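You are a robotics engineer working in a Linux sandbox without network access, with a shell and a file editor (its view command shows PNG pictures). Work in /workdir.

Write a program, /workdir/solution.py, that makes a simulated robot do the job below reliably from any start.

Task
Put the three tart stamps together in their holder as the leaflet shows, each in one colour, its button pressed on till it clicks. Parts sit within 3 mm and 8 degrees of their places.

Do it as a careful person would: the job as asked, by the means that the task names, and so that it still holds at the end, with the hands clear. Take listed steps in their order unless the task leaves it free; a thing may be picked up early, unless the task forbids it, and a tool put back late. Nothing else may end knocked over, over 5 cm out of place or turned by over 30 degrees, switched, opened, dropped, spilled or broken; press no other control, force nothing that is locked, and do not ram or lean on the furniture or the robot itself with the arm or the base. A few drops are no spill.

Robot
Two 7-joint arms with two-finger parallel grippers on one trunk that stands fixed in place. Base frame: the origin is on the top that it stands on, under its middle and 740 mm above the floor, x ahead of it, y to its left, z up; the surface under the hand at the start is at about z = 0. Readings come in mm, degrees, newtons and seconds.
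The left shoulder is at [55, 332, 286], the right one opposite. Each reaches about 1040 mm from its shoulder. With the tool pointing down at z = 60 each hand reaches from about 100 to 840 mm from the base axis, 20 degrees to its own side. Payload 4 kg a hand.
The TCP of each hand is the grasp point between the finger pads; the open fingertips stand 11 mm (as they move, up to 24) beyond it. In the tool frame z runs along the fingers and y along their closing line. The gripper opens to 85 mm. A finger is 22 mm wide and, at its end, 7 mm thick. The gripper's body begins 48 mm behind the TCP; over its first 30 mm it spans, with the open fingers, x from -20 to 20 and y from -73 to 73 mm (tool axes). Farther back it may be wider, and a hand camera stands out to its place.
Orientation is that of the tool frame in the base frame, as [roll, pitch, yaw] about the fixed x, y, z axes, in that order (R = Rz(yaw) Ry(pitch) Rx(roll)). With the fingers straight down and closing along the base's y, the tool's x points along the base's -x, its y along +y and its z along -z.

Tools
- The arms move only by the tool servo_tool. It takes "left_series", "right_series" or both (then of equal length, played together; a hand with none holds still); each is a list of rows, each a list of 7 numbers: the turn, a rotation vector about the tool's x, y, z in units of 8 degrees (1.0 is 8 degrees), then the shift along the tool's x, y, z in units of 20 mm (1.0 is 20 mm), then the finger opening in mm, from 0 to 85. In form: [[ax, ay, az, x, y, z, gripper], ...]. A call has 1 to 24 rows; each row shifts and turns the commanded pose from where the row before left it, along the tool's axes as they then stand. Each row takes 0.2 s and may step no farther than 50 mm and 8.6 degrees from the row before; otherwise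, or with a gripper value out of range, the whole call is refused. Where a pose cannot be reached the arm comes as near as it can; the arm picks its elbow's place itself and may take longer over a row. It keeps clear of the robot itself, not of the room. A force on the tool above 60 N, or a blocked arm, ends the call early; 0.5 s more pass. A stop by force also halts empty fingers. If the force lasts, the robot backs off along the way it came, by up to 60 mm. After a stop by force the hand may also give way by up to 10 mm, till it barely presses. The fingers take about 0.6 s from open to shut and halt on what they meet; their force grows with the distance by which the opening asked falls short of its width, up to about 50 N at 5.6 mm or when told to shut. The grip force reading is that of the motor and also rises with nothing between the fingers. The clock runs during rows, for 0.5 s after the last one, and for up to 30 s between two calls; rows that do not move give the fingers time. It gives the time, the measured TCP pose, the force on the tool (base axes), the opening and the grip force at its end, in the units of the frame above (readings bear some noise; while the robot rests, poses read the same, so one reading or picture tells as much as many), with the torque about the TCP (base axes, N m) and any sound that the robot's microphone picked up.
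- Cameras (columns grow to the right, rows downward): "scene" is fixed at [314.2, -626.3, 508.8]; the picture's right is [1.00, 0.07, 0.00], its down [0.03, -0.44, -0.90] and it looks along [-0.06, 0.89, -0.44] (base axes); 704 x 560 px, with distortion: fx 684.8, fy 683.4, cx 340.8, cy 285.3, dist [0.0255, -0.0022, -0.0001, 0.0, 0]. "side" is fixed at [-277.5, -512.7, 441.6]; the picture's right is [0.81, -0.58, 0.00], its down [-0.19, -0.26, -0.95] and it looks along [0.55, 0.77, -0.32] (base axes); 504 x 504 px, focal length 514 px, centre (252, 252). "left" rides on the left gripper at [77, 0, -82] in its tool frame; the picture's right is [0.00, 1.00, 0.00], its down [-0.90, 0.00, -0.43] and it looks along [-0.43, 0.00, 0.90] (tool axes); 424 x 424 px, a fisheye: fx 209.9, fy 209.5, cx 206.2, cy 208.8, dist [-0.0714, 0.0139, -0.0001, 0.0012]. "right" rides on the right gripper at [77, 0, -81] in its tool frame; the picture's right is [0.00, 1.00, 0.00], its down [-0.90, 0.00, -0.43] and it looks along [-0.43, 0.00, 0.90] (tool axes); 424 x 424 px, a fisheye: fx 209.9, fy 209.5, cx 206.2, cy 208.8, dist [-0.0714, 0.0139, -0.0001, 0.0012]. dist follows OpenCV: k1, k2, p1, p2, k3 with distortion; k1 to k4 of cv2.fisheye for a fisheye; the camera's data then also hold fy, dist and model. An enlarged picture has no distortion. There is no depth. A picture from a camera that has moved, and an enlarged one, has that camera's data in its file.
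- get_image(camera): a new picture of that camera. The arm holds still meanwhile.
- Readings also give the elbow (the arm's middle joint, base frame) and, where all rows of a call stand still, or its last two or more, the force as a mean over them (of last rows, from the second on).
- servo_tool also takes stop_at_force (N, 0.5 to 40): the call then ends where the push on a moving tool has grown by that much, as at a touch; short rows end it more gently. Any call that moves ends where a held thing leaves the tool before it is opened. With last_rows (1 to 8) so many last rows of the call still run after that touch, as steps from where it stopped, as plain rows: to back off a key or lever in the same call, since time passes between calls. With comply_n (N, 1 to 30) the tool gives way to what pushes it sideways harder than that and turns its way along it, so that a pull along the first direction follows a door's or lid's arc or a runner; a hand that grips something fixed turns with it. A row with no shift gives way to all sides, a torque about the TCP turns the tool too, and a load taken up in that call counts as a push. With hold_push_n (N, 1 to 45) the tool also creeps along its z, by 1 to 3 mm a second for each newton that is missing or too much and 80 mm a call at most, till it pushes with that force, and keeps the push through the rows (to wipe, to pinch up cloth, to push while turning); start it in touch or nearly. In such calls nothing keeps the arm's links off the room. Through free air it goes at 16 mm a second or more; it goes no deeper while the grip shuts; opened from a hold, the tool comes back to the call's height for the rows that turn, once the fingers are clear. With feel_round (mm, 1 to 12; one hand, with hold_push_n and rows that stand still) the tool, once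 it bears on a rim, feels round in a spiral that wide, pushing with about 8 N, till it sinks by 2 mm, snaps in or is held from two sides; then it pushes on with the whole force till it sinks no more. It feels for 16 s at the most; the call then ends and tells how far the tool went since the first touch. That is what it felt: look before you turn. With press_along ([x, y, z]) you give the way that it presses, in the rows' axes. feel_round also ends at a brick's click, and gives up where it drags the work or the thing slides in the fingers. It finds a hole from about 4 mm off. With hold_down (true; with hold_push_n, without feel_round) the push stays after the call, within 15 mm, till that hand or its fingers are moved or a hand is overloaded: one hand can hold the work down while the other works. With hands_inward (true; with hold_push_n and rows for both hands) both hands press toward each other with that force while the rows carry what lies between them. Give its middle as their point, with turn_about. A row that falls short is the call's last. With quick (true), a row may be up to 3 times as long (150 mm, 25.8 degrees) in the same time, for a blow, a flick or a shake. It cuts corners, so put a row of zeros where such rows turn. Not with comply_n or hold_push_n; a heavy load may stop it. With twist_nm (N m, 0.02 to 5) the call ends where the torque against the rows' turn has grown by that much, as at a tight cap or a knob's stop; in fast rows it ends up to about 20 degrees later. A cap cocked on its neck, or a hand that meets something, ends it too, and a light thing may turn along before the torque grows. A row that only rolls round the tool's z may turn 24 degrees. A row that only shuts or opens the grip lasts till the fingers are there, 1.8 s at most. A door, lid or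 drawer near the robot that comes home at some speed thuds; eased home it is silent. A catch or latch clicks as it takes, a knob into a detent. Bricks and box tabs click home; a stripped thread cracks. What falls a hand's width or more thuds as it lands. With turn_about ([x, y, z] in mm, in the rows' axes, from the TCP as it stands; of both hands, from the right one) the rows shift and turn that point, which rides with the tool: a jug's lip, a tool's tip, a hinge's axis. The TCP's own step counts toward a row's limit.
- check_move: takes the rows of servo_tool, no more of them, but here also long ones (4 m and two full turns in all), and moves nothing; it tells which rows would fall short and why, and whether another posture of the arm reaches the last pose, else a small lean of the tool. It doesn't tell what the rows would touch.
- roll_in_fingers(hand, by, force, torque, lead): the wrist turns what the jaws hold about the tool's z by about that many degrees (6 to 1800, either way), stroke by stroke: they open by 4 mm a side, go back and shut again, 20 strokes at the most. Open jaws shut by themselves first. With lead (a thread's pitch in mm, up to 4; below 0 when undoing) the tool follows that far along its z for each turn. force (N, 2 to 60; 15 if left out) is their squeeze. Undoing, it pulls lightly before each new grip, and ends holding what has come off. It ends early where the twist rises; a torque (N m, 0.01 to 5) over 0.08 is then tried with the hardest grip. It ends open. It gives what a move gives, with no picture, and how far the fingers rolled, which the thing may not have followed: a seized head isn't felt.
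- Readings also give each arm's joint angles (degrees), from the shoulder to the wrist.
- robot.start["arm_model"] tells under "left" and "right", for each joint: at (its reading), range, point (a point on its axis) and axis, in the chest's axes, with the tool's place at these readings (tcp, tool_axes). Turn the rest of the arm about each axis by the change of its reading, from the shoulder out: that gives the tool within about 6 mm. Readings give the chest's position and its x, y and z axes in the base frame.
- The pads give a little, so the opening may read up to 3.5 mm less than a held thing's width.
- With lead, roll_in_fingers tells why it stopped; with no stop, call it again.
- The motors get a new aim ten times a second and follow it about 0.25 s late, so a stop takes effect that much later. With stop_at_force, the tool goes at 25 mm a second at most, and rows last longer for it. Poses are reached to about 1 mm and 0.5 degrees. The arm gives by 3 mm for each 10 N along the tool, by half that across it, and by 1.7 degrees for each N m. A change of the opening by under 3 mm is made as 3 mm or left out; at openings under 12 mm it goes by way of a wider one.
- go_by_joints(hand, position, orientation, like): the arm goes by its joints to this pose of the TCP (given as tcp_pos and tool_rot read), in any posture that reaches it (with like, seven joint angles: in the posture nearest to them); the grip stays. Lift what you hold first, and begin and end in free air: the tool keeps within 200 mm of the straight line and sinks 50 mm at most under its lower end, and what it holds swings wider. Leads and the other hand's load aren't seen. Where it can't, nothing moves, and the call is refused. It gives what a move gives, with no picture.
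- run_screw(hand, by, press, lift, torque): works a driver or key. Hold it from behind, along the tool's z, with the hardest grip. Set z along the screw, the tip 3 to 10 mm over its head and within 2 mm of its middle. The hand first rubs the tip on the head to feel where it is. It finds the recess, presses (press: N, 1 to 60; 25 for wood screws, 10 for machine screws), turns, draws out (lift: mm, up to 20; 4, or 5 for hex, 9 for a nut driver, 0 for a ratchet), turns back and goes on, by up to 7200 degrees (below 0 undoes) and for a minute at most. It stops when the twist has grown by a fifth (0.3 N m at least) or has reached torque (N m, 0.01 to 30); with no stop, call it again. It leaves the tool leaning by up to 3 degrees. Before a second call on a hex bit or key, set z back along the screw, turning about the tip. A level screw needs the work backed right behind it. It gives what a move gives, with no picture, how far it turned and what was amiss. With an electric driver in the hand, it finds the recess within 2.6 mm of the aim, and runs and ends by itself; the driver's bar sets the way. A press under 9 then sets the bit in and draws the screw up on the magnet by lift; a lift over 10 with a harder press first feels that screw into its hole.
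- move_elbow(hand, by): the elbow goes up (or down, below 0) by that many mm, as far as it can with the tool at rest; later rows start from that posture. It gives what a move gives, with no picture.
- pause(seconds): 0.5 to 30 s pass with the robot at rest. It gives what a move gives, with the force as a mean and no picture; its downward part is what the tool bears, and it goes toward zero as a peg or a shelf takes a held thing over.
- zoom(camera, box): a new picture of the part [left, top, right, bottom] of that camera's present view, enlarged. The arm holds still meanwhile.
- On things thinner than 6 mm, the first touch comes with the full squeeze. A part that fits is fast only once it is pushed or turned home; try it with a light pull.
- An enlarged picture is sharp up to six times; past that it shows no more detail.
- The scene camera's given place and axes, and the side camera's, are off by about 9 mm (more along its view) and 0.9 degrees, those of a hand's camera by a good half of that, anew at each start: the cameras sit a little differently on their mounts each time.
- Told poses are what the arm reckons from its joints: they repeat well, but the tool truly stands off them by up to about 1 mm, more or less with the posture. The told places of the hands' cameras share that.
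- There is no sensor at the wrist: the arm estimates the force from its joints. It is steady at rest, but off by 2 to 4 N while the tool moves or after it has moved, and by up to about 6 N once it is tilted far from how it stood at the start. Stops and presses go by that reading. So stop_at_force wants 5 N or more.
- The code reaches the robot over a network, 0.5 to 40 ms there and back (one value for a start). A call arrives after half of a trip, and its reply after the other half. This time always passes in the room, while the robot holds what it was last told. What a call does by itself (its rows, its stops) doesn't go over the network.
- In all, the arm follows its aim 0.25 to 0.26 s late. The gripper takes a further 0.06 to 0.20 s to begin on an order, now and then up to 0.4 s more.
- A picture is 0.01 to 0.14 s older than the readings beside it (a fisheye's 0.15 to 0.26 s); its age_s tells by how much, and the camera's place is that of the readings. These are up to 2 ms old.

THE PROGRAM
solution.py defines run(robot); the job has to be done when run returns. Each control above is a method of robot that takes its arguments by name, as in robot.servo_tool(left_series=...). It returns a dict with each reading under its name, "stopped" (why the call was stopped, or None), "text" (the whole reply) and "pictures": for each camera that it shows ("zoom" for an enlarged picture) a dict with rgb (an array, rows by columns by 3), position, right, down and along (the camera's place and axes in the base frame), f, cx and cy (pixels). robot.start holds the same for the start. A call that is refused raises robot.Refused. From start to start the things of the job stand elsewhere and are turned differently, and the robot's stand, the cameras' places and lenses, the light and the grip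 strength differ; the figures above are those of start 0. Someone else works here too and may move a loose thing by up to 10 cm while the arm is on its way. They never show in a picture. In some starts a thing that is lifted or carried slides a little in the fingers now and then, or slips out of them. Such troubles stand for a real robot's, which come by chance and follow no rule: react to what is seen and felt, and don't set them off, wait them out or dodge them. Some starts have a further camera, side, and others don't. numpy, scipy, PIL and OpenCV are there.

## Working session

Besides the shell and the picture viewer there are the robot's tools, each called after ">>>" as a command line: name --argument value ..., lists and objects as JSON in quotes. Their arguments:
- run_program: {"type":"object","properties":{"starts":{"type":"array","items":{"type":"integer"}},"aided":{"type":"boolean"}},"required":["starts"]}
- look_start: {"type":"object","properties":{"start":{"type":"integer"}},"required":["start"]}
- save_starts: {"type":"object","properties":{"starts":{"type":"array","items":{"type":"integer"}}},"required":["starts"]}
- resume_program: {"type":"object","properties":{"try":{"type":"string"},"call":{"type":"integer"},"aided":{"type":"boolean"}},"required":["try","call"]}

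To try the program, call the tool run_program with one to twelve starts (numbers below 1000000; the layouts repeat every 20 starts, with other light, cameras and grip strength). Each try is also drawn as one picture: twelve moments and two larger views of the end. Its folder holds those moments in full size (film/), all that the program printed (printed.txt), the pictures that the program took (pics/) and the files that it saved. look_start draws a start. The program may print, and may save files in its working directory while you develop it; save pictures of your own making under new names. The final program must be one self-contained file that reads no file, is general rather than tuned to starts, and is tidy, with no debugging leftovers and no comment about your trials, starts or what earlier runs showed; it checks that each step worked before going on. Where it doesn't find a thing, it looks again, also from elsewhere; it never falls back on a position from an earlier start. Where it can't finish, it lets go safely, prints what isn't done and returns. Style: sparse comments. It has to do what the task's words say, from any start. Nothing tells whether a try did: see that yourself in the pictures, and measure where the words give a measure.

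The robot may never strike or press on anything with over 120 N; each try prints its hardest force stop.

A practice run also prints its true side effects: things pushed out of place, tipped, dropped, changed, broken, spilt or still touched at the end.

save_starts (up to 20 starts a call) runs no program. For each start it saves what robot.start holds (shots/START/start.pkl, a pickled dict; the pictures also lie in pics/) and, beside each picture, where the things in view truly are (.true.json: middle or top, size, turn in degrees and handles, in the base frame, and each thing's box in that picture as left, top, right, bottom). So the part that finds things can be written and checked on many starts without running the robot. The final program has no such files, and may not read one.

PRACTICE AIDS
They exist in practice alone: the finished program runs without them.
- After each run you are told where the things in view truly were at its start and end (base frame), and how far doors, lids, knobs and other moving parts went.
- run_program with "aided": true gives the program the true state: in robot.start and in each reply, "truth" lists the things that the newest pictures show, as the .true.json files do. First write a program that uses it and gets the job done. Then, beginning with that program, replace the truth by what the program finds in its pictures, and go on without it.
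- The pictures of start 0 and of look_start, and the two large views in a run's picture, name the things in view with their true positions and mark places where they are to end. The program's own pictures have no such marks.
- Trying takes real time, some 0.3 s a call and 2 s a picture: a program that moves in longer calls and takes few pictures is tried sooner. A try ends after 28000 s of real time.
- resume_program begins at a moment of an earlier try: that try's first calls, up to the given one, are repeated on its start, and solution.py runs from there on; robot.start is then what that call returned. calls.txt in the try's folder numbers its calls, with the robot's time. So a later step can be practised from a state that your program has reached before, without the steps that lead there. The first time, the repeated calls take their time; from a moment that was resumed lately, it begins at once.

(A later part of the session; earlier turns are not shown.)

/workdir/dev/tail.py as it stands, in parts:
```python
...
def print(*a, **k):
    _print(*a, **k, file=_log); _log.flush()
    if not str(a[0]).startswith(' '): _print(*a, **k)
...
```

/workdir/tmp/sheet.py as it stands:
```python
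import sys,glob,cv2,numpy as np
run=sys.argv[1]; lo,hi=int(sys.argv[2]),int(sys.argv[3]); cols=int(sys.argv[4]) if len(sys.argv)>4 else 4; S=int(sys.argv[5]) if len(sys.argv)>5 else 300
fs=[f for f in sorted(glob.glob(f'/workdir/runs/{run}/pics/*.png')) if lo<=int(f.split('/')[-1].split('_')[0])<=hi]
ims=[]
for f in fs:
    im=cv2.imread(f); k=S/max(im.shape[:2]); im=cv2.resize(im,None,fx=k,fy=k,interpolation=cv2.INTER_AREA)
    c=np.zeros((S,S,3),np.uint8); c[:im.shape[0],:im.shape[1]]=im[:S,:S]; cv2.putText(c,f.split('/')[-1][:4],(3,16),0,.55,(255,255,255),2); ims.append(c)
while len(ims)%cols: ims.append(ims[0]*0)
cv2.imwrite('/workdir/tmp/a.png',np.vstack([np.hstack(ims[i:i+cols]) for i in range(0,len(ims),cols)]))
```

View /workdir/tmp/a.png

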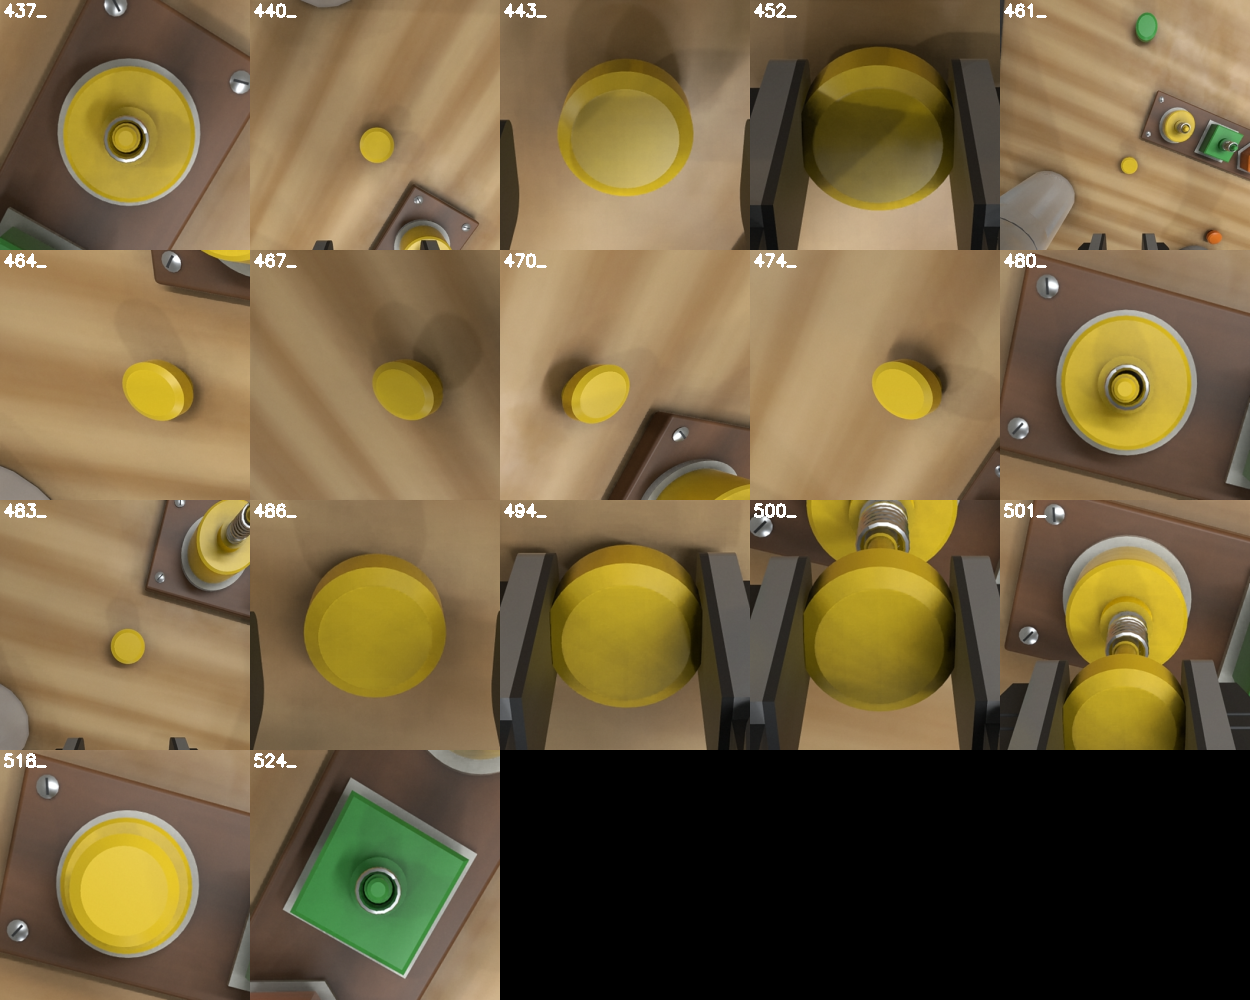

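>>> run_program --starts '[112,113,114,115,116,117,118,119,4521,73046,250013,918237]' --aided false

```text
start 112: the program ran to its end; ended at 611 s after 517 calls; force stops 0; side effects: none; picture: runs/028_start112/film.png
truly, at the start (base frame, mm): yellow stamp plunger middle [271.0, 348.0, 34.0], turned -87.0 degrees; yellow stamp shell middle [175.0, 168.0, 17.0], turned 96.0 degrees; stamp spring middle [93.0, 55.0, 11.0], turned 59.0 degrees; green stamp plunger middle [451.0, 269.0, 34.0], turned -103.0 degrees; green stamp shell middle [193.0, -175.0, 17.0], turned 86.0 degrees; stamp spring middle [144.0, -1.0, 11.0], turned 44.0 degrees; orange stamp plunger middle [361.0, 253.0, 34.0], turned 77.0 degrees; orange stamp shell middle [391.0, -46.0, 17.0], turned -130.0 degrees; stamp spring middle [458.0, 80.0, 11.0], turned 86.0 degrees; yellow stamp button middle [381.0, 171.0, 10.0], turned 57.0 degrees; green stamp button middle [203.0, 251.0, 10.0], turned 157.0 degrees; orange stamp button middle [212.0, 52.0, 10.0], turned 91.0 degrees; tart stamp leaflet middle [597.0, 61.0, 133.0], turned -89.0 degrees; brass thumb nut middle [370.0, -197.0, 9.0], turned -90.0 degrees; bearing block middle [280.0, -204.0, 15.0], turned -90.0 degrees; brass thumb nut middle [370.0, -255.0, 9.0], turned -90.0 degrees
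truly, at the end (base frame, mm): yellow stamp plunger middle [301.0, 162.0, 46.0], turned -89.0 degrees; yellow stamp shell middle [301.0, 162.0, 33.0], turned 96.0 degrees; stamp spring middle [300.0, 18.0, 61.0], turned 59.0 degrees; green stamp plunger middle [300.0, 89.0, 46.0], turned 0.0 degrees; green stamp shell middle [300.0, 90.0, 33.0], turned 90.0 degrees; stamp spring middle [300.0, 89.0, 61.0], turned 25.0 degrees; orange stamp plunger middle [300.0, 17.0, 46.0], turned 90.0 degrees; orange stamp shell middle [300.0, 18.0, 33.0], turned -150.0 degrees; stamp spring middle [301.0, 163.0, 61.0], turned 103.0 degrees; yellow stamp button middle [301.0, 162.0, 83.0], turned 57.0 degrees; green stamp button middle [300.0, 89.0, 83.0], turned 157.0 degrees; orange stamp button middle [300.0, 17.0, 83.0], turned 91.0 degrees
Trouble: the orange shell is not where it was
All three stamps are put together.

start 113: the program ran to its end; ended at 559 s after 475 calls; force stops 0; side effects: none; picture: runs/028_start113/film.png
truly, at the start (base frame, mm): yellow stamp plunger middle [312.0, 415.0, 34.0], turned 93.0 degrees; yellow stamp shell middle [204.0, 146.0, 17.0], turned 143.0 degrees; stamp spring middle [224.0, 208.0, 11.0], turned -110.0 degrees; green stamp plunger middle [396.0, 168.0, 34.0], turned -115.0 degrees; green stamp shell middle [384.0, 88.0, 17.0], turned 24.0 degrees; stamp spring middle [181.0, -11.0, 11.0], turned 58.0 degrees; orange stamp plunger middle [423.0, 319.0, 34.0], turned 51.0 degrees; orange stamp shell middle [117.0, 88.0, 17.0], turned -9.0 degrees; stamp spring middle [281.0, -23.0, 11.0], turned 23.0 degrees; yellow stamp button middle [389.0, -49.0, 10.0], turned -51.0 degrees; green stamp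 button middle [234.0, 310.0, 10.0], turned 161.0 degrees; orange stamp button middle [354.0, 337.0, 10.0], turned 100.0 degrees; tart stamp leaflet middle [619.0, 140.0, 133.0], turned -90.0 degrees; brass thumb nut middle [370.0, -147.0, 9.0], turned -90.0 degrees; bearing block middle [280.0, -154.0, 15.0], turned -90.0 degrees; brass thumb nut middle [370.0, -205.0, 9.0], turned -90.0 degrees
truly, at the end (base frame, mm): yellow stamp plunger middle [300.0, 212.0, 46.0], turned 72.0 degrees; yellow stamp shell middle [300.0, 213.0, 33.0], turned 142.0 degrees; stamp spring middle [300.0, 213.0, 61.0], turned -110.0 degrees; green stamp plunger middle [300.0, 140.0, 46.0], turned -90.0 degrees; green stamp shell middle [299.0, 141.0, 33.0], turned 90.0 degrees; stamp spring middle [300.0, 68.0, 61.0], turned 57.0 degrees; orange stamp plunger middle [300.0, 68.0, 46.0], turned 90.0 degrees; orange stamp shell middle [300.0, 68.0, 33.0], turned 30.0 degrees; stamp spring middle [300.0, 141.0, 61.0], turned 25.0 degrees; yellow stamp button middle [300.0, 212.0, 83.0], turned -50.0 degrees; green stamp button middle [300.0, 140.0, 83.0], turned 163.0 degrees; orange stamp button middle [300.0, 68.0, 83.0], turned 101.0 degrees; bearing block middle [280.0, -154.0, 15.0], turned -90.0 degrees
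All three stamps are put together.

start 114: the program ran to its end; ended at 771 s after 645 calls; force stops 0; side effects: none; picture: runs/028_start114/film.png
truly, at the start (base frame, mm): yellow stamp plunger middle [352.0, 373.0, 34.0], turned -79.0 degrees; yellow stamp shell middle [210.0, 253.0, 17.0], turned -90.0 degrees; stamp spring middle [376.0, 103.0, 11.0], turned 146.0 degrees; green stamp plunger middle [137.0, 218.0, 34.0], turned -140.0 degrees; green stamp shell middle [390.0, 41.0, 17.0], turned 75.0 degrees; stamp spring middle [226.0, 122.0, 11.0], turned 35.0 degrees; orange stamp plunger middle [148.0, 143.0, 34.0], turned -156.0 degrees; orange stamp shell middle [457.0, 175.0, 17.0], turned -107.0 degrees; stamp spring middle [462.0, 5.0, 11.0], turned -108.0 degrees; yellow stamp button middle [426.0, 238.0, 10.0], turned -69.0 degrees; green stamp button middle [326.0, -56.0, 10.0], turned 4.0 degrees; orange stamp button middle [283.0, 439.0, 10.0], turned 59.0 degrees; tart stamp leaflet middle [619.0, 158.0, 133.0], turned -89.0 degrees; brass thumb nut middle [370.0, -147.0, 9.0], turned -90.0 degrees; bearing block middle [280.0, -154.0, 15.0], turned -90.0 degrees; brass thumb nut middle [370.0, -205.0, 9.0], turned -90.0 degrees
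truly, at the end (base frame, mm): yellow stamp plunger middle [300.0, 212.0, 46.0], turned -60.0 degrees; yellow stamp shell middle [300.0, 212.0, 33.0], turned -89.0 degrees; stamp spring middle [299.0, 212.0, 61.0], turned -174.0 degrees; green stamp plunger middle [300.0, 139.0, 46.0], turned -90.0 degrees; green stamp shell middle [299.0, 139.0, 33.0], turned -180.0 degrees; stamp spring middle [300.0, 67.0, 61.0], turned -67.0 degrees; orange stamp plunger middle [300.0, 68.0, 46.0], turned -150.0 degrees; orange stamp shell middle [300.0, 67.0, 33.0], turned -150.0 degrees; stamp spring middle [299.0, 139.0, 61.0], turned 150.0 degrees; yellow stamp button middle [300.0, 212.0, 83.0], turned -69.0 degrees; green stamp button middle [300.0, 139.0, 83.0], turned 4.0 degrees; orange stamp button middle [300.0, 68.0, 83.0], turned 80.0 degrees; bearing block middle [280.0, -154.0, 15.0], turned -90.0 degrees
Trouble: the green plunger is not where it was
Trouble: the part slipped from the fingers
All three stamps are put together.

start 115: the program ran to its end; ended at 600 s after 485 calls; force stops 0; side effects: none; picture: runs/028_start115/film.png
truly, at the start (base frame, mm): yellow stamp plunger middle [84.0, 243.0, 34.0], turned -7.0 degrees; yellow stamp shell middle [279.0, -31.0, 17.0], turned 95.0 degrees; stamp spring middle [129.0, 218.0, 11.0], turned -92.0 degrees; green stamp plunger middle [265.0, 399.0, 34.0], turned 58.0 degrees; green stamp shell middle [310.0, 189.0, 17.0], turned 133.0 degrees; stamp spring middle [184.0, 435.0, 11.0], turned -5.0 degrees; orange stamp plunger middle [280.0, 316.0, 34.0], turned 67.0 degrees; orange stamp shell middle [63.0, 145.0, 17.0], turned 126.0 degrees; stamp spring middle [350.0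, 384.0, 11.0], turned 13.0 degrees; yellow stamp button middle [314.0, 460.0, 10.0], turned 164.0 degrees; green stamp button middle [-7.0, 246.0, 10.0], turned -148.0 degrees; orange stamp button middle [366.0, -9.0, 10.0], turned 6.0 degrees; tart stamp leaflet middle [519.0, 182.0, 133.0], turned -88.0 degrees; brass thumb nut middle [270.0, -97.0, 9.0], turned -90.0 degrees; brass thumb nut middle [270.0, -155.0, 9.0], turned -90.0 degrees; roller bridge middle [360.0, -185.0, 12.0], turned -90.0 degrees
truly, at the end (base frame, mm): yellow stamp plunger middle [200.0, 262.0, 46.0], turned -7.0 degrees; yellow stamp shell middle [200.0, 262.0, 33.0], turned 95.0 degrees; stamp spring middle [200.0, 262.0, 61.0], turned -92.0 degrees; green stamp plunger middle [200.0, 190.0, 46.0], turned 90.0 degrees; green stamp shell middle [201.0, 190.0, 33.0], turned 90.0 degrees; stamp spring middle [201.0, 190.0, 61.0], turned 15.0 degrees; orange stamp plunger middle [200.0, 118.0, 46.0], turned 90.0 degrees; orange stamp shell middle [201.0, 118.0, 33.0], turned 149.0 degrees; stamp spring middle [201.0, 118.0, 61.0], turned 92.0 degrees; yellow stamp button middle [200.0, 262.0, 83.0], turned 125.0 degrees; green stamp button middle [200.0, 190.0, 83.0], turned -147.0 degrees; orange stamp button middle [200.0, 118.0, 83.0], turned 6.0 degrees; brass thumb nut middle [270.0, -97.0, 9.0], turned -90.0 degrees; bearing block middle [180.0, -104.0, 15.0], turned -90.0 degrees; brass thumb nut middle [270.0, -155.0, 9.0], turned -90.0 degrees; tart stamp leaflet middle [519.0, 182.0, 133.0], turned -88.0 degrees
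All three stamps are put together.

start 116: the program ran to its end; ended at 608 s after 506 calls; force stops 0; side effects: none; picture: runs/028_start116/film.png
truly, at the start (base frame, mm): yellow stamp plunger middle [103.0, 96.0, 34.0], turned 156.0 degrees; yellow stamp shell middle [345.0, -86.0, 17.0], turned 158.0 degrees; stamp spring middle [347.0, 202.0, 11.0], turned 38.0 degrees; green stamp plunger middle [262.0, 301.0, 34.0], turned 48.0 degrees; green stamp shell middle [374.0, 51.0, 17.0], turned -13.0 degrees; stamp spring middle [345.0, 148.0, 11.0], turned -135.0 degrees; orange stamp plunger middle [381.0, 312.0, 34.0], turned -116.0 degrees; orange stamp shell middle [94.0, -40.0, 17.0], turned -61.0 degrees; stamp spring middle [177.0, 6.0, 11.0], turned 108.0 degrees; yellow stamp button middle [174.0, -102.0, 10.0], turned 120.0 degrees; green stamp button middle [162.0, 231.0, 10.0], turned 7.0 degrees; orange stamp button middle [245.0, -129.0, 10.0], turned -167.0 degrees; tart stamp leaflet middle [567.0, 24.0, 133.0], turned -89.0 degrees; brass thumb nut middle [320.0, -197.0, 9.0], turned -90.0 degrees; bearing block middle [230.0, -204.0, 15.0], turned -90.0 degrees; brass thumb nut middle [320.0, -255.0, 9.0], turned -90.0 degrees
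truly, at the end (base frame, mm): yellow stamp plunger middle [251.0, 162.0, 46.0], turned 157.0 degrees; yellow stamp shell middle [251.0, 162.0, 33.0], turned 158.0 degrees; stamp spring middle [251.0, 18.0, 61.0], turned 34.0 degrees; green stamp plunger middle [250.0, 89.0, 46.0], turned 90.0 degrees; green stamp shell middle [250.0, 90.0, 33.0], turned 0.0 degrees; stamp spring middle [251.0, 90.0, 61.0], turned -135.0 degrees; orange stamp plunger middle [250.0, 18.0, 46.0], turned -90.0 degrees; orange stamp shell middle [251.0, 18.0, 33.0], turned 29.0 degrees; stamp spring middle [251.0, 162.0, 61.0], turned 106.0 degrees; yellow stamp button middle [251.0, 162.0, 83.0], turned 120.0 degrees; green stamp button middle [250.0, 89.0, 83.0], turned 7.0 degrees; orange stamp button middle [250.0, 18.0, 83.0], turned -168.0 degrees; tart stamp leaflet middle [567.0, 24.0, 133.0], turned -89.0 degrees
All three stamps are put together.

start 117: the program ran to its end; ended at 657 s after 543 calls; force stops 0; side effects: none; picture: runs/028_start117/film.png
truly, at the start (base frame, mm): yellow stamp plunger middle [409.0, 115.0, 34.0], turned -64.0 degrees; yellow stamp shell middle [340.0, 168.0, 17.0], turned 91.0 degrees; stamp spring middle [328.0, -123.0, 11.0], turned -14.0 degrees; green stamp plunger middle [313.0, 48.0, 34.0], turned -90.0 degrees; green stamp shell middle [411.0, 25.0, 17.0], turned 86.0 degrees; stamp spring middle [152.0, 93.0, 11.0], turned -43.0 degrees; orange stamp plunger middle [369.0, -40.0, 34.0], turned -75.0 degrees; orange stamp shell middle [220.0, -131.0, 17.0], turned -171.0 degrees; stamp spring middle [426.0, 226.0, 11.0], turned -145.0 degrees; yellow stamp button middle [299.0, -63.0, 10.0], turned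 -169.0 degrees; green stamp button middle [111.0, 86.0, 10.0], turned -78.0 degrees; orange stamp button middle [167.0, 145.0, 10.0], turned -95.0 degrees; tart stamp leaflet middle [570.0, 142.0, 133.0], turned -92.0 degrees; roller bridge middle [410.0, -285.0, 12.0], turned -90.0 degrees; brass thumb nut middle [320.0, -197.0, 9.0], turned -90.0 degrees; brass thumb nut middle [320.0, -255.0, 9.0], turned -90.0 degrees
truly, at the end (base frame, mm): yellow stamp plunger middle [250.0, 161.0, 46.0], turned -65.0 degrees; yellow stamp shell middle [250.0, 162.0, 33.0], turned 93.0 degrees; stamp spring middle [250.0, 18.0, 61.0], turned -14.0 degrees; green stamp plunger middle [251.0, 89.0, 46.0], turned -90.0 degrees; green stamp shell middle [250.0, 90.0, 33.0], turned 180.0 degrees; stamp spring middle [250.0, 162.0, 61.0], turned -43.0 degrees; orange stamp plunger middle [250.0, 18.0, 46.0], turned -90.0 degrees; orange stamp shell middle [250.0, 18.0, 33.0], turned -151.0 degrees; stamp spring middle [251.0, 90.0, 61.0], turned -45.0 degrees; yellow stamp button middle [250.0, 161.0, 83.0], turned -169.0 degrees; green stamp button middle [251.0, 89.0, 83.0], turned -79.0 degrees; orange stamp button middle [250.0, 18.0, 83.0], turned -95.0 degrees
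Trouble: the yellow plunger is not where it was
All three stamps are put together.

start 118: the program ran to its end; ended at 588 s after 492 calls; force stops 0; side effects: none; picture: runs/028_start118/film.png
truly, at the start (base frame, mm): yellow stamp plunger middle [388.0, 283.0, 34.0], turned -157.0 degrees; yellow stamp shell middle [153.0, 239.0, 17.0], turned -157.0 degrees; stamp spring middle [275.0, 323.0, 11.0], turned 137.0 degrees; green stamp plunger middle [151.0, 339.0, 34.0], turned 94.0 degrees; green stamp shell middle [161.0, 108.0, 17.0], turned -18.0 degrees; stamp spring middle [441.0, -46.0, 11.0], turned -8.0 degrees; orange stamp plunger middle [339.0, 406.0, 34.0], turned -140.0 degrees; orange stamp shell middle [450.0, 101.0, 17.0], turned 40.0 degrees; stamp spring middle [377.0, -83.0, 11.0], turned 12.0 degrees; yellow stamp button middle [355.0, -14.0, 10.0], turned 82.0 degrees; green stamp button middle [227.0, 196.0, 10.0], turned 59.0 degrees; orange stamp button middle [381.0, 125.0, 10.0], turned -166.0 degrees; brass thumb nut middle [370.0, -147.0, 9.0], turned -90.0 degrees; tart stamp leaflet middle [609.0, 112.0, 133.0], turned -89.0 degrees; bearing block middle [280.0, -154.0, 15.0], turned -90.0 degrees; brass thumb nut middle [370.0, -205.0, 9.0], turned -90.0 degrees
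truly, at the end (base frame, mm): yellow stamp plunger middle [301.0, 212.0, 46.0], turned -157.0 degrees; yellow stamp shell middle [301.0, 213.0, 33.0], turned -156.0 degrees; stamp spring middle [301.0, 213.0, 61.0], turned 137.0 degrees; green stamp plunger middle [300.0, 140.0, 46.0], turned 90.0 degrees; green stamp shell middle [300.0, 141.0, 33.0], turned 0.0 degrees; stamp spring middle [300.0, 140.0, 61.0], turned 33.0 degrees; orange stamp plunger middle [300.0, 68.0, 46.0], turned -90.0 degrees; orange stamp shell middle [301.0, 68.0, 33.0], turned -31.0 degrees; stamp spring middle [301.0, 68.0, 61.0], turned 12.0 degrees; yellow stamp button middle [301.0, 213.0, 83.0], turned 83.0 degrees; green stamp button middle [300.0, 140.0, 83.0], turned 60.0 degrees; orange stamp button middle [300.0, 68.0, 83.0], turned -166.0 degrees; bearing block middle [280.0, -154.0, 15.0], turned -90.0 degrees
All three stamps are put together.

start 119: the program ran to its end; ended at 684 s after 550 calls; force stops 0; side effects: none; picture: runs/028_start119/film.png
truly, at the start (base frame, mm): yellow stamp plunger middle [583.0, 323.0, 34.0], turned 45.0 degrees; yellow stamp shell middle [309.0, -96.0, 17.0], turned 3.0 degrees; stamp spring middle [172.0, 97.0, 11.0], turned 149.0 degrees; green stamp plunger middle [177.0, 206.0, 34.0], turned -12.0 degrees; green stamp shell middle [427.0, 118.0, 17.0], turned -134.0 degrees; stamp spring middle [372.0, -77.0, 11.0], turned 177.0 degrees; orange stamp plunger middle [458.0, 283.0, 34.0], turned -128.0 degrees; orange stamp shell middle [372.0, 315.0, 17.0], turned -151.0 degrees; stamp spring middle [369.0, 215.0, 11.0], turned -41.0 degrees; yellow stamp button middle [91.0, 69.0, 10.0], turned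 21.0 degrees; green stamp button middle [362.0, 119.0, 10.0], turned -179.0 degrees; orange stamp button middle [148.0, 142.0, 10.0], turned -11.0 degrees; tart stamp leaflet middle [603.0, 6.0, 133.0], turned -91.0 degrees; brass thumb nut middle [370.0, -147.0, 9.0], turned -90.0 degrees; bearing block middle [280.0, -154.0, 15.0], turned -90.0 degrees; brass thumb nut middle [370.0, -205.0, 9.0], turned -90.0 degrees
truly, at the end (base frame, mm): yellow stamp plunger middle [300.0, 212.0, 46.0], turned 127.0 degrees; yellow stamp shell middle [300.0, 213.0, 33.0], turned 4.0 degrees; stamp spring middle [300.0, 139.0, 61.0], turned 131.0 degrees; green stamp plunger middle [300.0, 140.0, 46.0], turned 0.0 degrees; green stamp shell middle [300.0, 139.0, 33.0], turned -90.0 degrees; stamp spring middle [300.0, 69.0, 61.0], turned 177.0 degrees; orange stamp plunger middle [300.0, 68.0, 46.0], turned -150.0 degrees; orange stamp shell middle [300.0, 69.0, 33.0], turned -150.0 degrees; stamp spring middle [299.0, 213.0, 61.0], turned 18.0 degrees; yellow stamp button middle [300.0, 212.0, 83.0], turned 2.0 degrees; green stamp button middle [300.0, 140.0, 83.0], turned -179.0 degrees; orange stamp button middle [300.0, 68.0, 83.0], turned -11.0 degrees; bearing block middle [280.0, -154.0, 15.0], turned -90.0 degrees
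All three stamps are put together.

start 4521: the program ran to its end; ended at 586 s after 486 calls; force stops 0; side effects: none; picture: runs/028_start4521/film.png
truly, at the start (base frame, mm): yellow stamp plunger middle [282.0, 296.0, 34.0], turned 87.0 degrees; yellow stamp shell middle [461.0, -37.0, 17.0], turned -173.0 degrees; stamp spring middle [266.0, 370.0, 11.0], turned 0.0 degrees; green stamp plunger middle [188.0, 298.0, 34.0], turned 77.0 degrees; green stamp shell middle [423.0, 101.0, 17.0], turned -121.0 degrees; stamp spring middle [485.0, 32.0, 11.0], turned -67.0 degrees; orange stamp plunger middle [200.0, 180.0, 34.0], turned -50.0 degrees; orange stamp shell middle [376.0, -31.0, 17.0], turned 125.0 degrees; stamp spring middle [138.0, 104.0, 11.0], turned -161.0 degrees; yellow stamp button middle [176.0, 94.0, 10.0], turned 1.0 degrees; green stamp button middle [424.0, 189.0, 10.0], turned 87.0 degrees; orange stamp button middle [332.0, 415.0, 10.0], turned -2.0 degrees; tart stamp leaflet middle [611.0, 52.0, 133.0], turned -89.0 degrees; brass thumb nut middle [370.0, -147.0, 9.0], turned -90.0 degrees; bearing block middle [280.0, -154.0, 15.0], turned -90.0 degrees; brass thumb nut middle [370.0, -205.0, 9.0], turned -90.0 degrees
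truly, at the end (base frame, mm): yellow stamp plunger middle [300.0, 213.0, 46.0], turned 90.0 degrees; yellow stamp shell middle [300.0, 213.0, 33.0], turned -151.0 degrees; stamp spring middle [300.0, 69.0, 61.0], turned -40.0 degrees; green stamp plunger middle [300.0, 140.0, 46.0], turned 90.0 degrees; green stamp shell middle [300.0, 141.0, 33.0], turned -90.0 degrees; stamp spring middle [300.0, 141.0, 61.0], turned 30.0 degrees; orange stamp plunger middle [300.0, 68.0, 46.0], turned -30.0 degrees; orange stamp shell middle [300.0, 68.0, 33.0], turned 150.0 degrees; stamp spring middle [300.0, 213.0, 61.0], turned 179.0 degrees; yellow stamp button middle [300.0, 213.0, 83.0], turned 1.0 degrees; green stamp button middle [300.0, 140.0, 83.0], turned 87.0 degrees; orange stamp button middle [300.0, 68.0, 83.0], turned 18.0 degrees; bearing block middle [280.0, -154.0, 15.0], turned -90.0 degrees
All three stamps are put together.

start 73046: the program ran to its end; ended at 658 s after 531 calls; force stops 0; side effects: none; picture: runs/028_start73046/film.png
truly, at the start (base frame, mm): yellow stamp plunger middle [298.0, 17.0, 34.0], turned -15.0 degrees; yellow stamp shell middle [461.0, 263.0, 17.0], turned -147.0 degrees; stamp spring middle [381.0, 96.0, 11.0], turned 166.0 degrees; green stamp plunger middle [293.0, 444.0, 34.0], turned 116.0 degrees; green stamp shell middle [427.0, 71.0, 17.0], turned 92.0 degrees; stamp spring middle [393.0, 227.0, 11.0], turned -82.0 degrees; orange stamp plunger middle [202.0, 244.0, 34.0], turned -35.0 degrees; orange stamp shell middle [157.0, 163.0, 17.0], turned -151.0 degrees; stamp spring middle [487.0, 182.0, 11.0], turned 47.0 degrees; yellow stamp button middle [88.0, 116.0, 10.0], turned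 34.0 degrees; green stamp button middle [436.0, -14.0, 10.0], turned -38.0 degrees; orange stamp button middle [385.0, 333.0, 10.0], turned -27.0 degrees; brass thumb nut middle [370.0, -97.0, 9.0], turned -90.0 degrees; bearing block middle [280.0, -104.0, 15.0], turned -90.0 degrees; brass thumb nut middle [370.0, -155.0, 9.0], turned -90.0 degrees; bearing block middle [280.0, -156.0, 15.0], turned -90.0 degrees
truly, at the end (base frame, mm): yellow stamp plunger middle [300.0, 262.0, 46.0], turned -17.0 degrees; yellow stamp shell middle [300.0, 262.0, 33.0], turned -167.0 degrees; stamp spring middle [300.0, 190.0, 61.0], turned -175.0 degrees; green stamp plunger middle [300.0, 189.0, 46.0], turned 180.0 degrees; green stamp shell middle [300.0, 190.0, 33.0], turned -180.0 degrees; stamp spring middle [300.0, 262.0, 61.0], turned -64.0 degrees; orange stamp plunger middle [300.0, 117.0, 46.0], turned -30.0 degrees; orange stamp shell middle [300.0, 118.0, 33.0], turned -150.0 degrees; stamp spring middle [300.0, 118.0, 61.0], turned 127.0 degrees; yellow stamp button middle [300.0, 262.0, 83.0], turned 35.0 degrees; green stamp button middle [300.0, 189.0, 83.0], turned -37.0 degrees; orange stamp button middle [300.0, 117.0, 83.0], turned -7.0 degrees; bearing block middle [280.0, -104.0, 15.0], turned -90.0 degrees; brass thumb nut middle [370.0, -97.0, 9.0], turned -90.0 degrees; bearing block middle [280.0, -156.0, 15.0], turned -90.0 degrees
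Trouble: there is no free way for the hand
All three stamps are put together.

start 250013: the program ran to its end; ended at 605 s after 508 calls; force stops 0; side effects: none; picture: runs/028_start250013/film.png
truly, at the start (base frame, mm): yellow stamp plunger middle [312.0, 415.0, 34.0], turned 93.0 degrees; yellow stamp shell middle [204.0, 146.0, 17.0], turned 143.0 degrees; stamp spring middle [224.0, 208.0, 11.0], turned -110.0 degrees; green stamp plunger middle [396.0, 168.0, 34.0], turned -115.0 degrees; green stamp shell middle [384.0, 88.0, 17.0], turned 24.0 degrees; stamp spring middle [181.0, -11.0, 11.0], turned 58.0 degrees; orange stamp plunger middle [423.0, 319.0, 34.0], turned 51.0 degrees; orange stamp shell middle [117.0, 88.0, 17.0], turned -9.0 degrees; stamp spring middle [281.0, -23.0, 11.0], turned 23.0 degrees; yellow stamp button middle [389.0, -49.0, 10.0], turned -51.0 degrees; green stamp button middle [234.0, 310.0, 10.0], turned 161.0 degrees; orange stamp button middle [354.0, 337.0, 10.0], turned 100.0 degrees; tart stamp leaflet middle [619.0, 140.0, 133.0], turned -90.0 degrees; brass thumb nut middle [370.0, -147.0, 9.0], turned -90.0 degrees; bearing block middle [280.0, -154.0, 15.0], turned -90.0 degrees; brass thumb nut middle [370.0, -205.0, 9.0], turned -90.0 degrees
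truly, at the end (base frame, mm): yellow stamp plunger middle [301.0, 212.0, 46.0], turned 112.0 degrees; yellow stamp shell middle [301.0, 212.0, 33.0], turned 142.0 degrees; stamp spring middle [301.0, 212.0, 61.0], turned -69.0 degrees; green stamp plunger middle [300.0, 139.0, 46.0], turned -90.0 degrees; green stamp shell middle [300.0, 140.0, 33.0], turned 90.0 degrees; stamp spring middle [301.0, 68.0, 61.0], turned 58.0 degrees; orange stamp plunger middle [300.0, 68.0, 46.0], turned 90.0 degrees; orange stamp shell middle [301.0, 68.0, 33.0], turned 30.0 degrees; stamp spring middle [300.0, 140.0, 61.0], turned 22.0 degrees; yellow stamp button middle [301.0, 212.0, 83.0], turned -51.0 degrees; green stamp button middle [300.0, 139.0, 83.0], turned 162.0 degrees; orange stamp button middle [300.0, 68.0, 83.0], turned 79.0 degrees; bearing block middle [280.0, -154.0, 15.0], turned -90.0 degrees
All three stamps are put together.

start 918237: the program ran to its end; ended at 596 s after 506 calls; force stops 0; side effects: none; picture: runs/028_start918237/film.png
truly, at the start (base frame, mm): yellow stamp plunger middle [409.0, 115.0, 34.0], turned -64.0 degrees; yellow stamp shell middle [340.0, 168.0, 17.0], turned 91.0 degrees; stamp spring middle [328.0, -123.0, 11.0], turned -14.0 degrees; green stamp plunger middle [313.0, 48.0, 34.0], turned -90.0 degrees; green stamp shell middle [411.0, 25.0, 17.0], turned 86.0 degrees; stamp spring middle [152.0, 93.0, 11.0], turned -43.0 degrees; orange stamp plunger middle [369.0, -40.0, 34.0], turned -75.0 degrees; orange stamp shell middle [220.0, -131.0, 17.0], turned -171.0 degrees; stamp spring middle [426.0, 226.0, 11.0], turned -145.0 degrees; yellow stamp button middle [299.0, -63.0, 10.0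], turned -169.0 degrees; green stamp button middle [111.0, 86.0, 10.0], turned -78.0 degrees; orange stamp button middle [167.0, 145.0, 10.0], turned -95.0 degrees; tart stamp leaflet middle [570.0, 142.0, 133.0], turned -92.0 degrees; brass thumb nut middle [320.0, -197.0, 9.0], turned -90.0 degrees; roller bridge middle [410.0, -285.0, 12.0], turned -90.0 degrees; brass thumb nut middle [320.0, -255.0, 9.0], turned -90.0 degrees
truly, at the end (base frame, mm): yellow stamp plunger middle [251.0, 163.0, 46.0], turned -67.0 degrees; yellow stamp shell middle [251.0, 163.0, 33.0], turned 92.0 degrees; stamp spring middle [251.0, 18.0, 61.0], turned 6.0 degrees; green stamp plunger middle [251.0, 90.0, 46.0], turned -90.0 degrees; green stamp shell middle [251.0, 90.0, 33.0], turned 180.0 degrees; stamp spring middle [251.0, 163.0, 61.0], turned -43.0 degrees; orange stamp plunger middle [251.0, 18.0, 46.0], turned -90.0 degrees; orange stamp shell middle [251.0, 18.0, 33.0], turned -150.0 degrees; stamp spring middle [250.0, 90.0, 61.0], turned -24.0 degrees; yellow stamp button middle [251.0, 163.0, 83.0], turned -169.0 degrees; green stamp button middle [251.0, 90.0, 83.0], turned -79.0 degrees; orange stamp button middle [251.0, 18.0, 83.0], turned -95.0 degrees
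All three stamps are put together.
```

```bash
cd /workdir && python3 - <<'EOF'
import json,glob
for run in ('028_start114','027_start105','028_start73046'):
    print(run)
    fs=sorted(glob.glob(f'/workdir/runs/{run}/pics/*.json'))
    print(' '.join(f"{f.split('/')[-1][:3]}:{[round(x) for x in json.load(open(f))['position']]}".replace(' ','') for f in fs[18:]))
EOF
```

```text
028_start114
041:[340,121,290] 052:[302,181,235] 055:[345,347,233] 059:[363,412,205] 069:[362,412,159] 074:[296,250,189] 075:[296,250,189] 084:[303,181,235] 091:[307,143,227] 095:[140,225,235] 098:[165,269,196] 103:[208,244,361] 107:[221,170,209] 110:[289,287,208] 114:[37,219,209] 117:[230,417,233] 126:[367,224,181] 130:[258,288,204] 133:[257,289,153] 140:[257,288,106] 146:[366,220,137] 147:[366,220,137] 158:[366,219,183] 165:[341,82,213] 168:[188,154,231] 171:[221,163,182] 177:[222,163,138] 182:[372,96,169] 183:[372,96,169] 194:[341,84,213] 200:[336,234,212] 203:[247,275,213] 207:[277,292,143] 213:[277,292,110] 219:[366,249,184] 220:[366,249,184] 232:[337,233,213] 238:[299,182,213] 242:[430,31,214] 245:[465,21,144] 254:[466,22,110] 259:[300,217,184] 260:[300,217,184] 272:[299,183,212] 278:[300,175,187] 282:[384,254,187] 285:[386,252,115] 293:[385,251,79] 299:[301,171,153] 300:[301,171,153] 310:[302,175,186] 316:[304,219,252] 319:[234,125,227] 322:[283,138,149] 331:[282,138,122] 340:[346,175,360] 344:[374,57,208] 347:[306,309,209] 350:[235,271,209] 353:[353,68,209] 356:[118,203,209] 359:[236,-15,232] 366:[304,217,250] 369:[383,104,225] 372:[431,119,148] 377:[432,119,122] 383:[332,258,224] 392:[304,217,250] 401:[388,201,220] 404:[387,82,180] 407:[388,82,106] 415:[386,81,80] 421:[385,200,182] 439:[386,200,220] 445:[262,166,213] 448:[280,186,126] 465:[433,60,378] 468:[421,196,208] 471:[490,-56,209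] 474:[291,-16,233] 477:[291,136,232] 484:[440,168,180] 487:[440,167,96] 507:[433,140,378] 510:[488,20,208] 513:[420,289,232] 516:[288,61,232] 519:[289,212,232] 526:[305,69,250] 529:[426,139,226] 532:[475,153,148] 539:[476,153,122] 544:[354,84,224] 553:[306,70,250] 559:[307,217,272] 562:[434,243,224] 565:[478,269,145] 571:[477,269,122] 576:[350,241,218] 577:[350,241,218] 594:[306,216,272] 600:[336,161,268] 603:[362,-34,210] 606:[392,-16,131] 615:[393,-16,108] 620:[366,178,204] 621:[366,178,204] 635:[335,161,268] 641:[322,10,263] 645:[283,365,238] 648:[283,455,161] 656:[282,456,138] 662:[292,82,234] 663:[293,82,234] 670:[293,82,221] 692:[321,9,263]
027_start105
042:[346,123,291] 053:[231,187,241] 056:[381,339,240] 060:[423,410,212] 066:[423,410,164] 072:[319,219,196] 073:[319,219,196] 082:[232,187,241] 089:[328,174,213] 092:[213,227,230] 096:[248,234,182] 105:[246,233,138] 111:[349,200,168] 112:[349,200,168] 124:[327,172,213] 131:[269,65,236] 134:[383,299,234] 138:[416,356,207] 146:[416,355,159] 152:[339,73,190] 153:[339,74,190] 164:[269,64,236] 256:[334,148,236] 259:[457,-106,236] 263:[546,-108,174] 272:[546,-108,137] 279:[291,230,211] 280:[291,230,211] 292:[336,149,240] 302:[300,182,212] 305:[217,73,213] 308:[233,101,143] 314:[234,101,111] 319:[298,217,184] 320:[299,217,184] 332:[299,182,214] 339:[299,110,213] 342:[385,22,214] 345:[382,54,143] 354:[383,54,110] 359:[299,146,184] 360:[299,146,183] 364:[300,146,157] 380:[300,112,212] 386:[300,220,250] 389:[382,214,226] 392:[432,226,148] 401:[430,226,122] 406:[295,273,224] 418:[299,221,250] 424:[307,113,248] 427:[405,20,234] 431:[388,88,158] 437:[388,88,132] 442:[289,177,235] 462:[307,114,250] 469:[311,7,242] 472:[393,95,241] 475:[483,96,164] 480:[483,96,139] 486:[297,86,242] 497:[310,7,241] 507:[276,199,271] 510:[412,188,234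] 513:[472,221,156] 518:[472,221,131] 523:[334,233,227] 524:[334,233,227] 531:[334,233,214] 549:[276,199,271] 555:[240,128,264] 558:[391,294,239] 561:[469,340,162] 567:[469,340,138] 572:[317,145,233] 573:[317,145,233] 581:[317,146,221] 640:[239,131,263] 647:[297,74,272] 650:[397,156,225] 653:[372,199,145] 661:[372,199,122] 666:[270,120,217] 667:[270,120,217] 675:[270,121,204] 693:[297,75,273]
028_start73046
041:[336,174,290] 048:[299,270,227] 052:[296,25,234] 055:[284,75,195] 065:[283,74,150] 071:[287,319,182] 072:[287,319,182] 080:[299,269,228] 087:[342,128,241] 090:[261,387,240] 094:[304,460,212] 104:[304,460,164] 110:[291,205,195] 111:[291,205,195] 121:[342,128,240] 128:[342,131,212] 132:[243,255,230] 135:[276,263,182] 144:[277,263,138] 150:[373,144,168] 151:[372,144,168] 160:[341,132,212] 167:[230,249,235] 170:[400,228,237] 173:[478,273,173] 182:[477,273,137] 188:[318,265,211] 189:[319,265,211] 198:[229,248,239] 204:[301,197,221] 208:[436,73,222] 211:[488,74,155] 220:[487,74,122] 225:[300,249,197] 226:[300,249,197] 231:[300,251,170] 250:[300,198,221] 256:[300,159,212] 259:[159,205,212] 262:[158,240,142] 268:[158,241,110] 273:[300,194,183] 274:[300,194,183] 286:[301,161,212] 292:[317,238,250] 295:[402,197,235] 299:[384,265,159] 305:[383,264,132] 310:[279,294,234] 320:[316,239,249] 326:[317,166,249] 329:[390,65,234] 333:[372,133,158] 341:[372,133,132] 346:[278,221,233] 358:[316,167,249] 368:[221,51,245] 379:[308,16,245] 383:[368,151,240] 386:[480,181,167] 394:[480,181,140] 399:[301,111,241] 411:[309,14,244] 421:[310,303,269] 424:[100,157,212] 427:[108,191,132] 432:[108,191,109] 438:[318,337,205] 439:[318,337,205] 443:[318,338,191] 462:[310,303,268] 468:[300,196,273] 471:[436,-7,225] 474:[437,44,145] 482:[436,44,121] 488:[299,250,216] 489:[299,250,217] 496:[298,250,203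] 516:[300,196,273] 522:[303,89,271] 525:[376,302,234] 528:[394,370,156] 535:[395,372,131] 541:[298,158,227] 542:[298,158,227] 549:[298,158,214] 574:[302,90,270]
```

View /workdir/runs/028_start114/film.png

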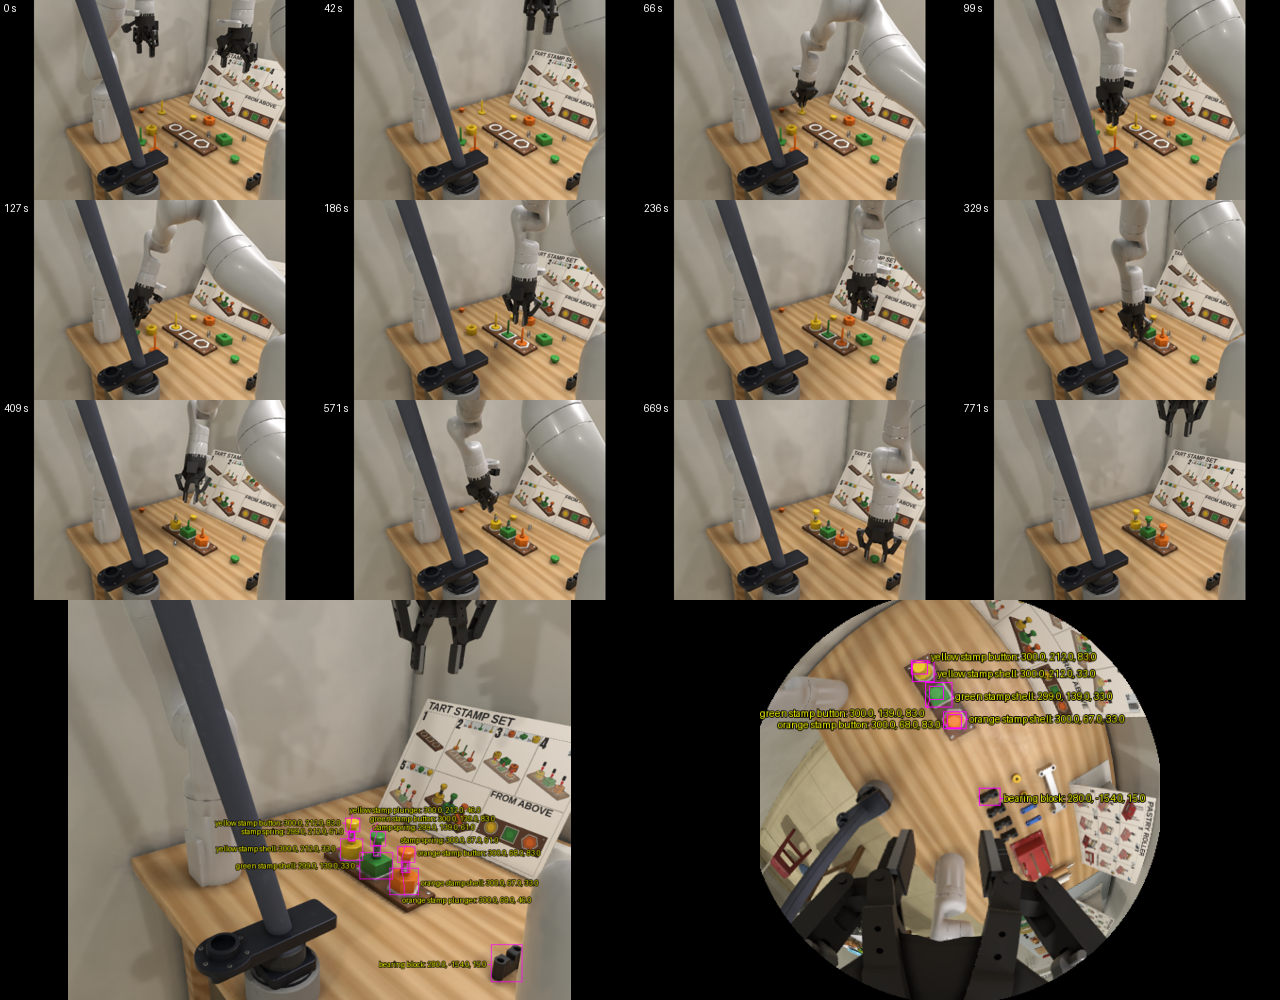

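```bash
cd /workdir && python3 tmp/sheet.py 028_start114 319 526 7 180; cp tmp/a.png tmp/b.png; python3 tmp/sheet.py 027_start105 505 693 6 210; awk 'NR>=520 && NR<=600 {printf "%s %s %s; ", $1,$2,substr($4,1,2)}' runs/027_start105/calls.txt
```

```text
520 553.0 se; 521 553.1 zo; 522 553.2 ch; 523 553.5 ch; 524 554.6 se; 525 559.1 se; 526 559.2 zo; 527 559.6 zo; 528 561.0 se; 529 562.4 se; 530 563.7 se; 531 565.0 se; 532 567.5 se; 533 568.8 se; 534 568.8 zo; 535 570.5 se; 536 572.7 se; 537 574.0 se; 538 575.3 se; 539 576.7 se; 540 578.0 se; 541 579.3 se; 542 582.0 se; 543 583.3 se; 544 584.6 se; 545 586.0 se; 546 587.3 se; 547 588.6 se; 548 590.8 se; 549 592.1 se; 550 593.4 se; 551 594.8 se; 552 596.1 se; 553 597.5 se; 554 599.8 se; 555 601.1 se; 556 602.5 se; 557 604.8 se; 558 606.1 se; 559 607.4 se; 560 609.6 se; 561 610.9 se; 562 612.3 se; 563 613.6 se; 564 614.9 se; 565 616.3 se; 566 618.7 se; 567 619.8 se; 568 621.1 se; 569 622.5 se; 570 623.8 se; 571 625.1 se; 572 627.5 se; 573 628.9 se; 574 630.2 se; 575 631.5 se; 576 632.9 se; 577 634.2 se; 578 636.3 se; 579 637.4 se; 580 638.7 se; 581 642.5 se; 582 643.6 se; 583 644.8 se; 584 645.9 se; 585 647.0 se; 586 648.4 se; 587 650.1 se; 588 651.2 se; 589 651.3 ch; 590 653.0 se; 591 653.0 zo; 592 655.9 ch; 593 656.0 ch; 594 656.0 ch; 595 656.1 ch; 596 660.7 se; 597 660.7 zo; 598 660.9 ch; 599 662.8 se; 600 662.9 zo; 
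```

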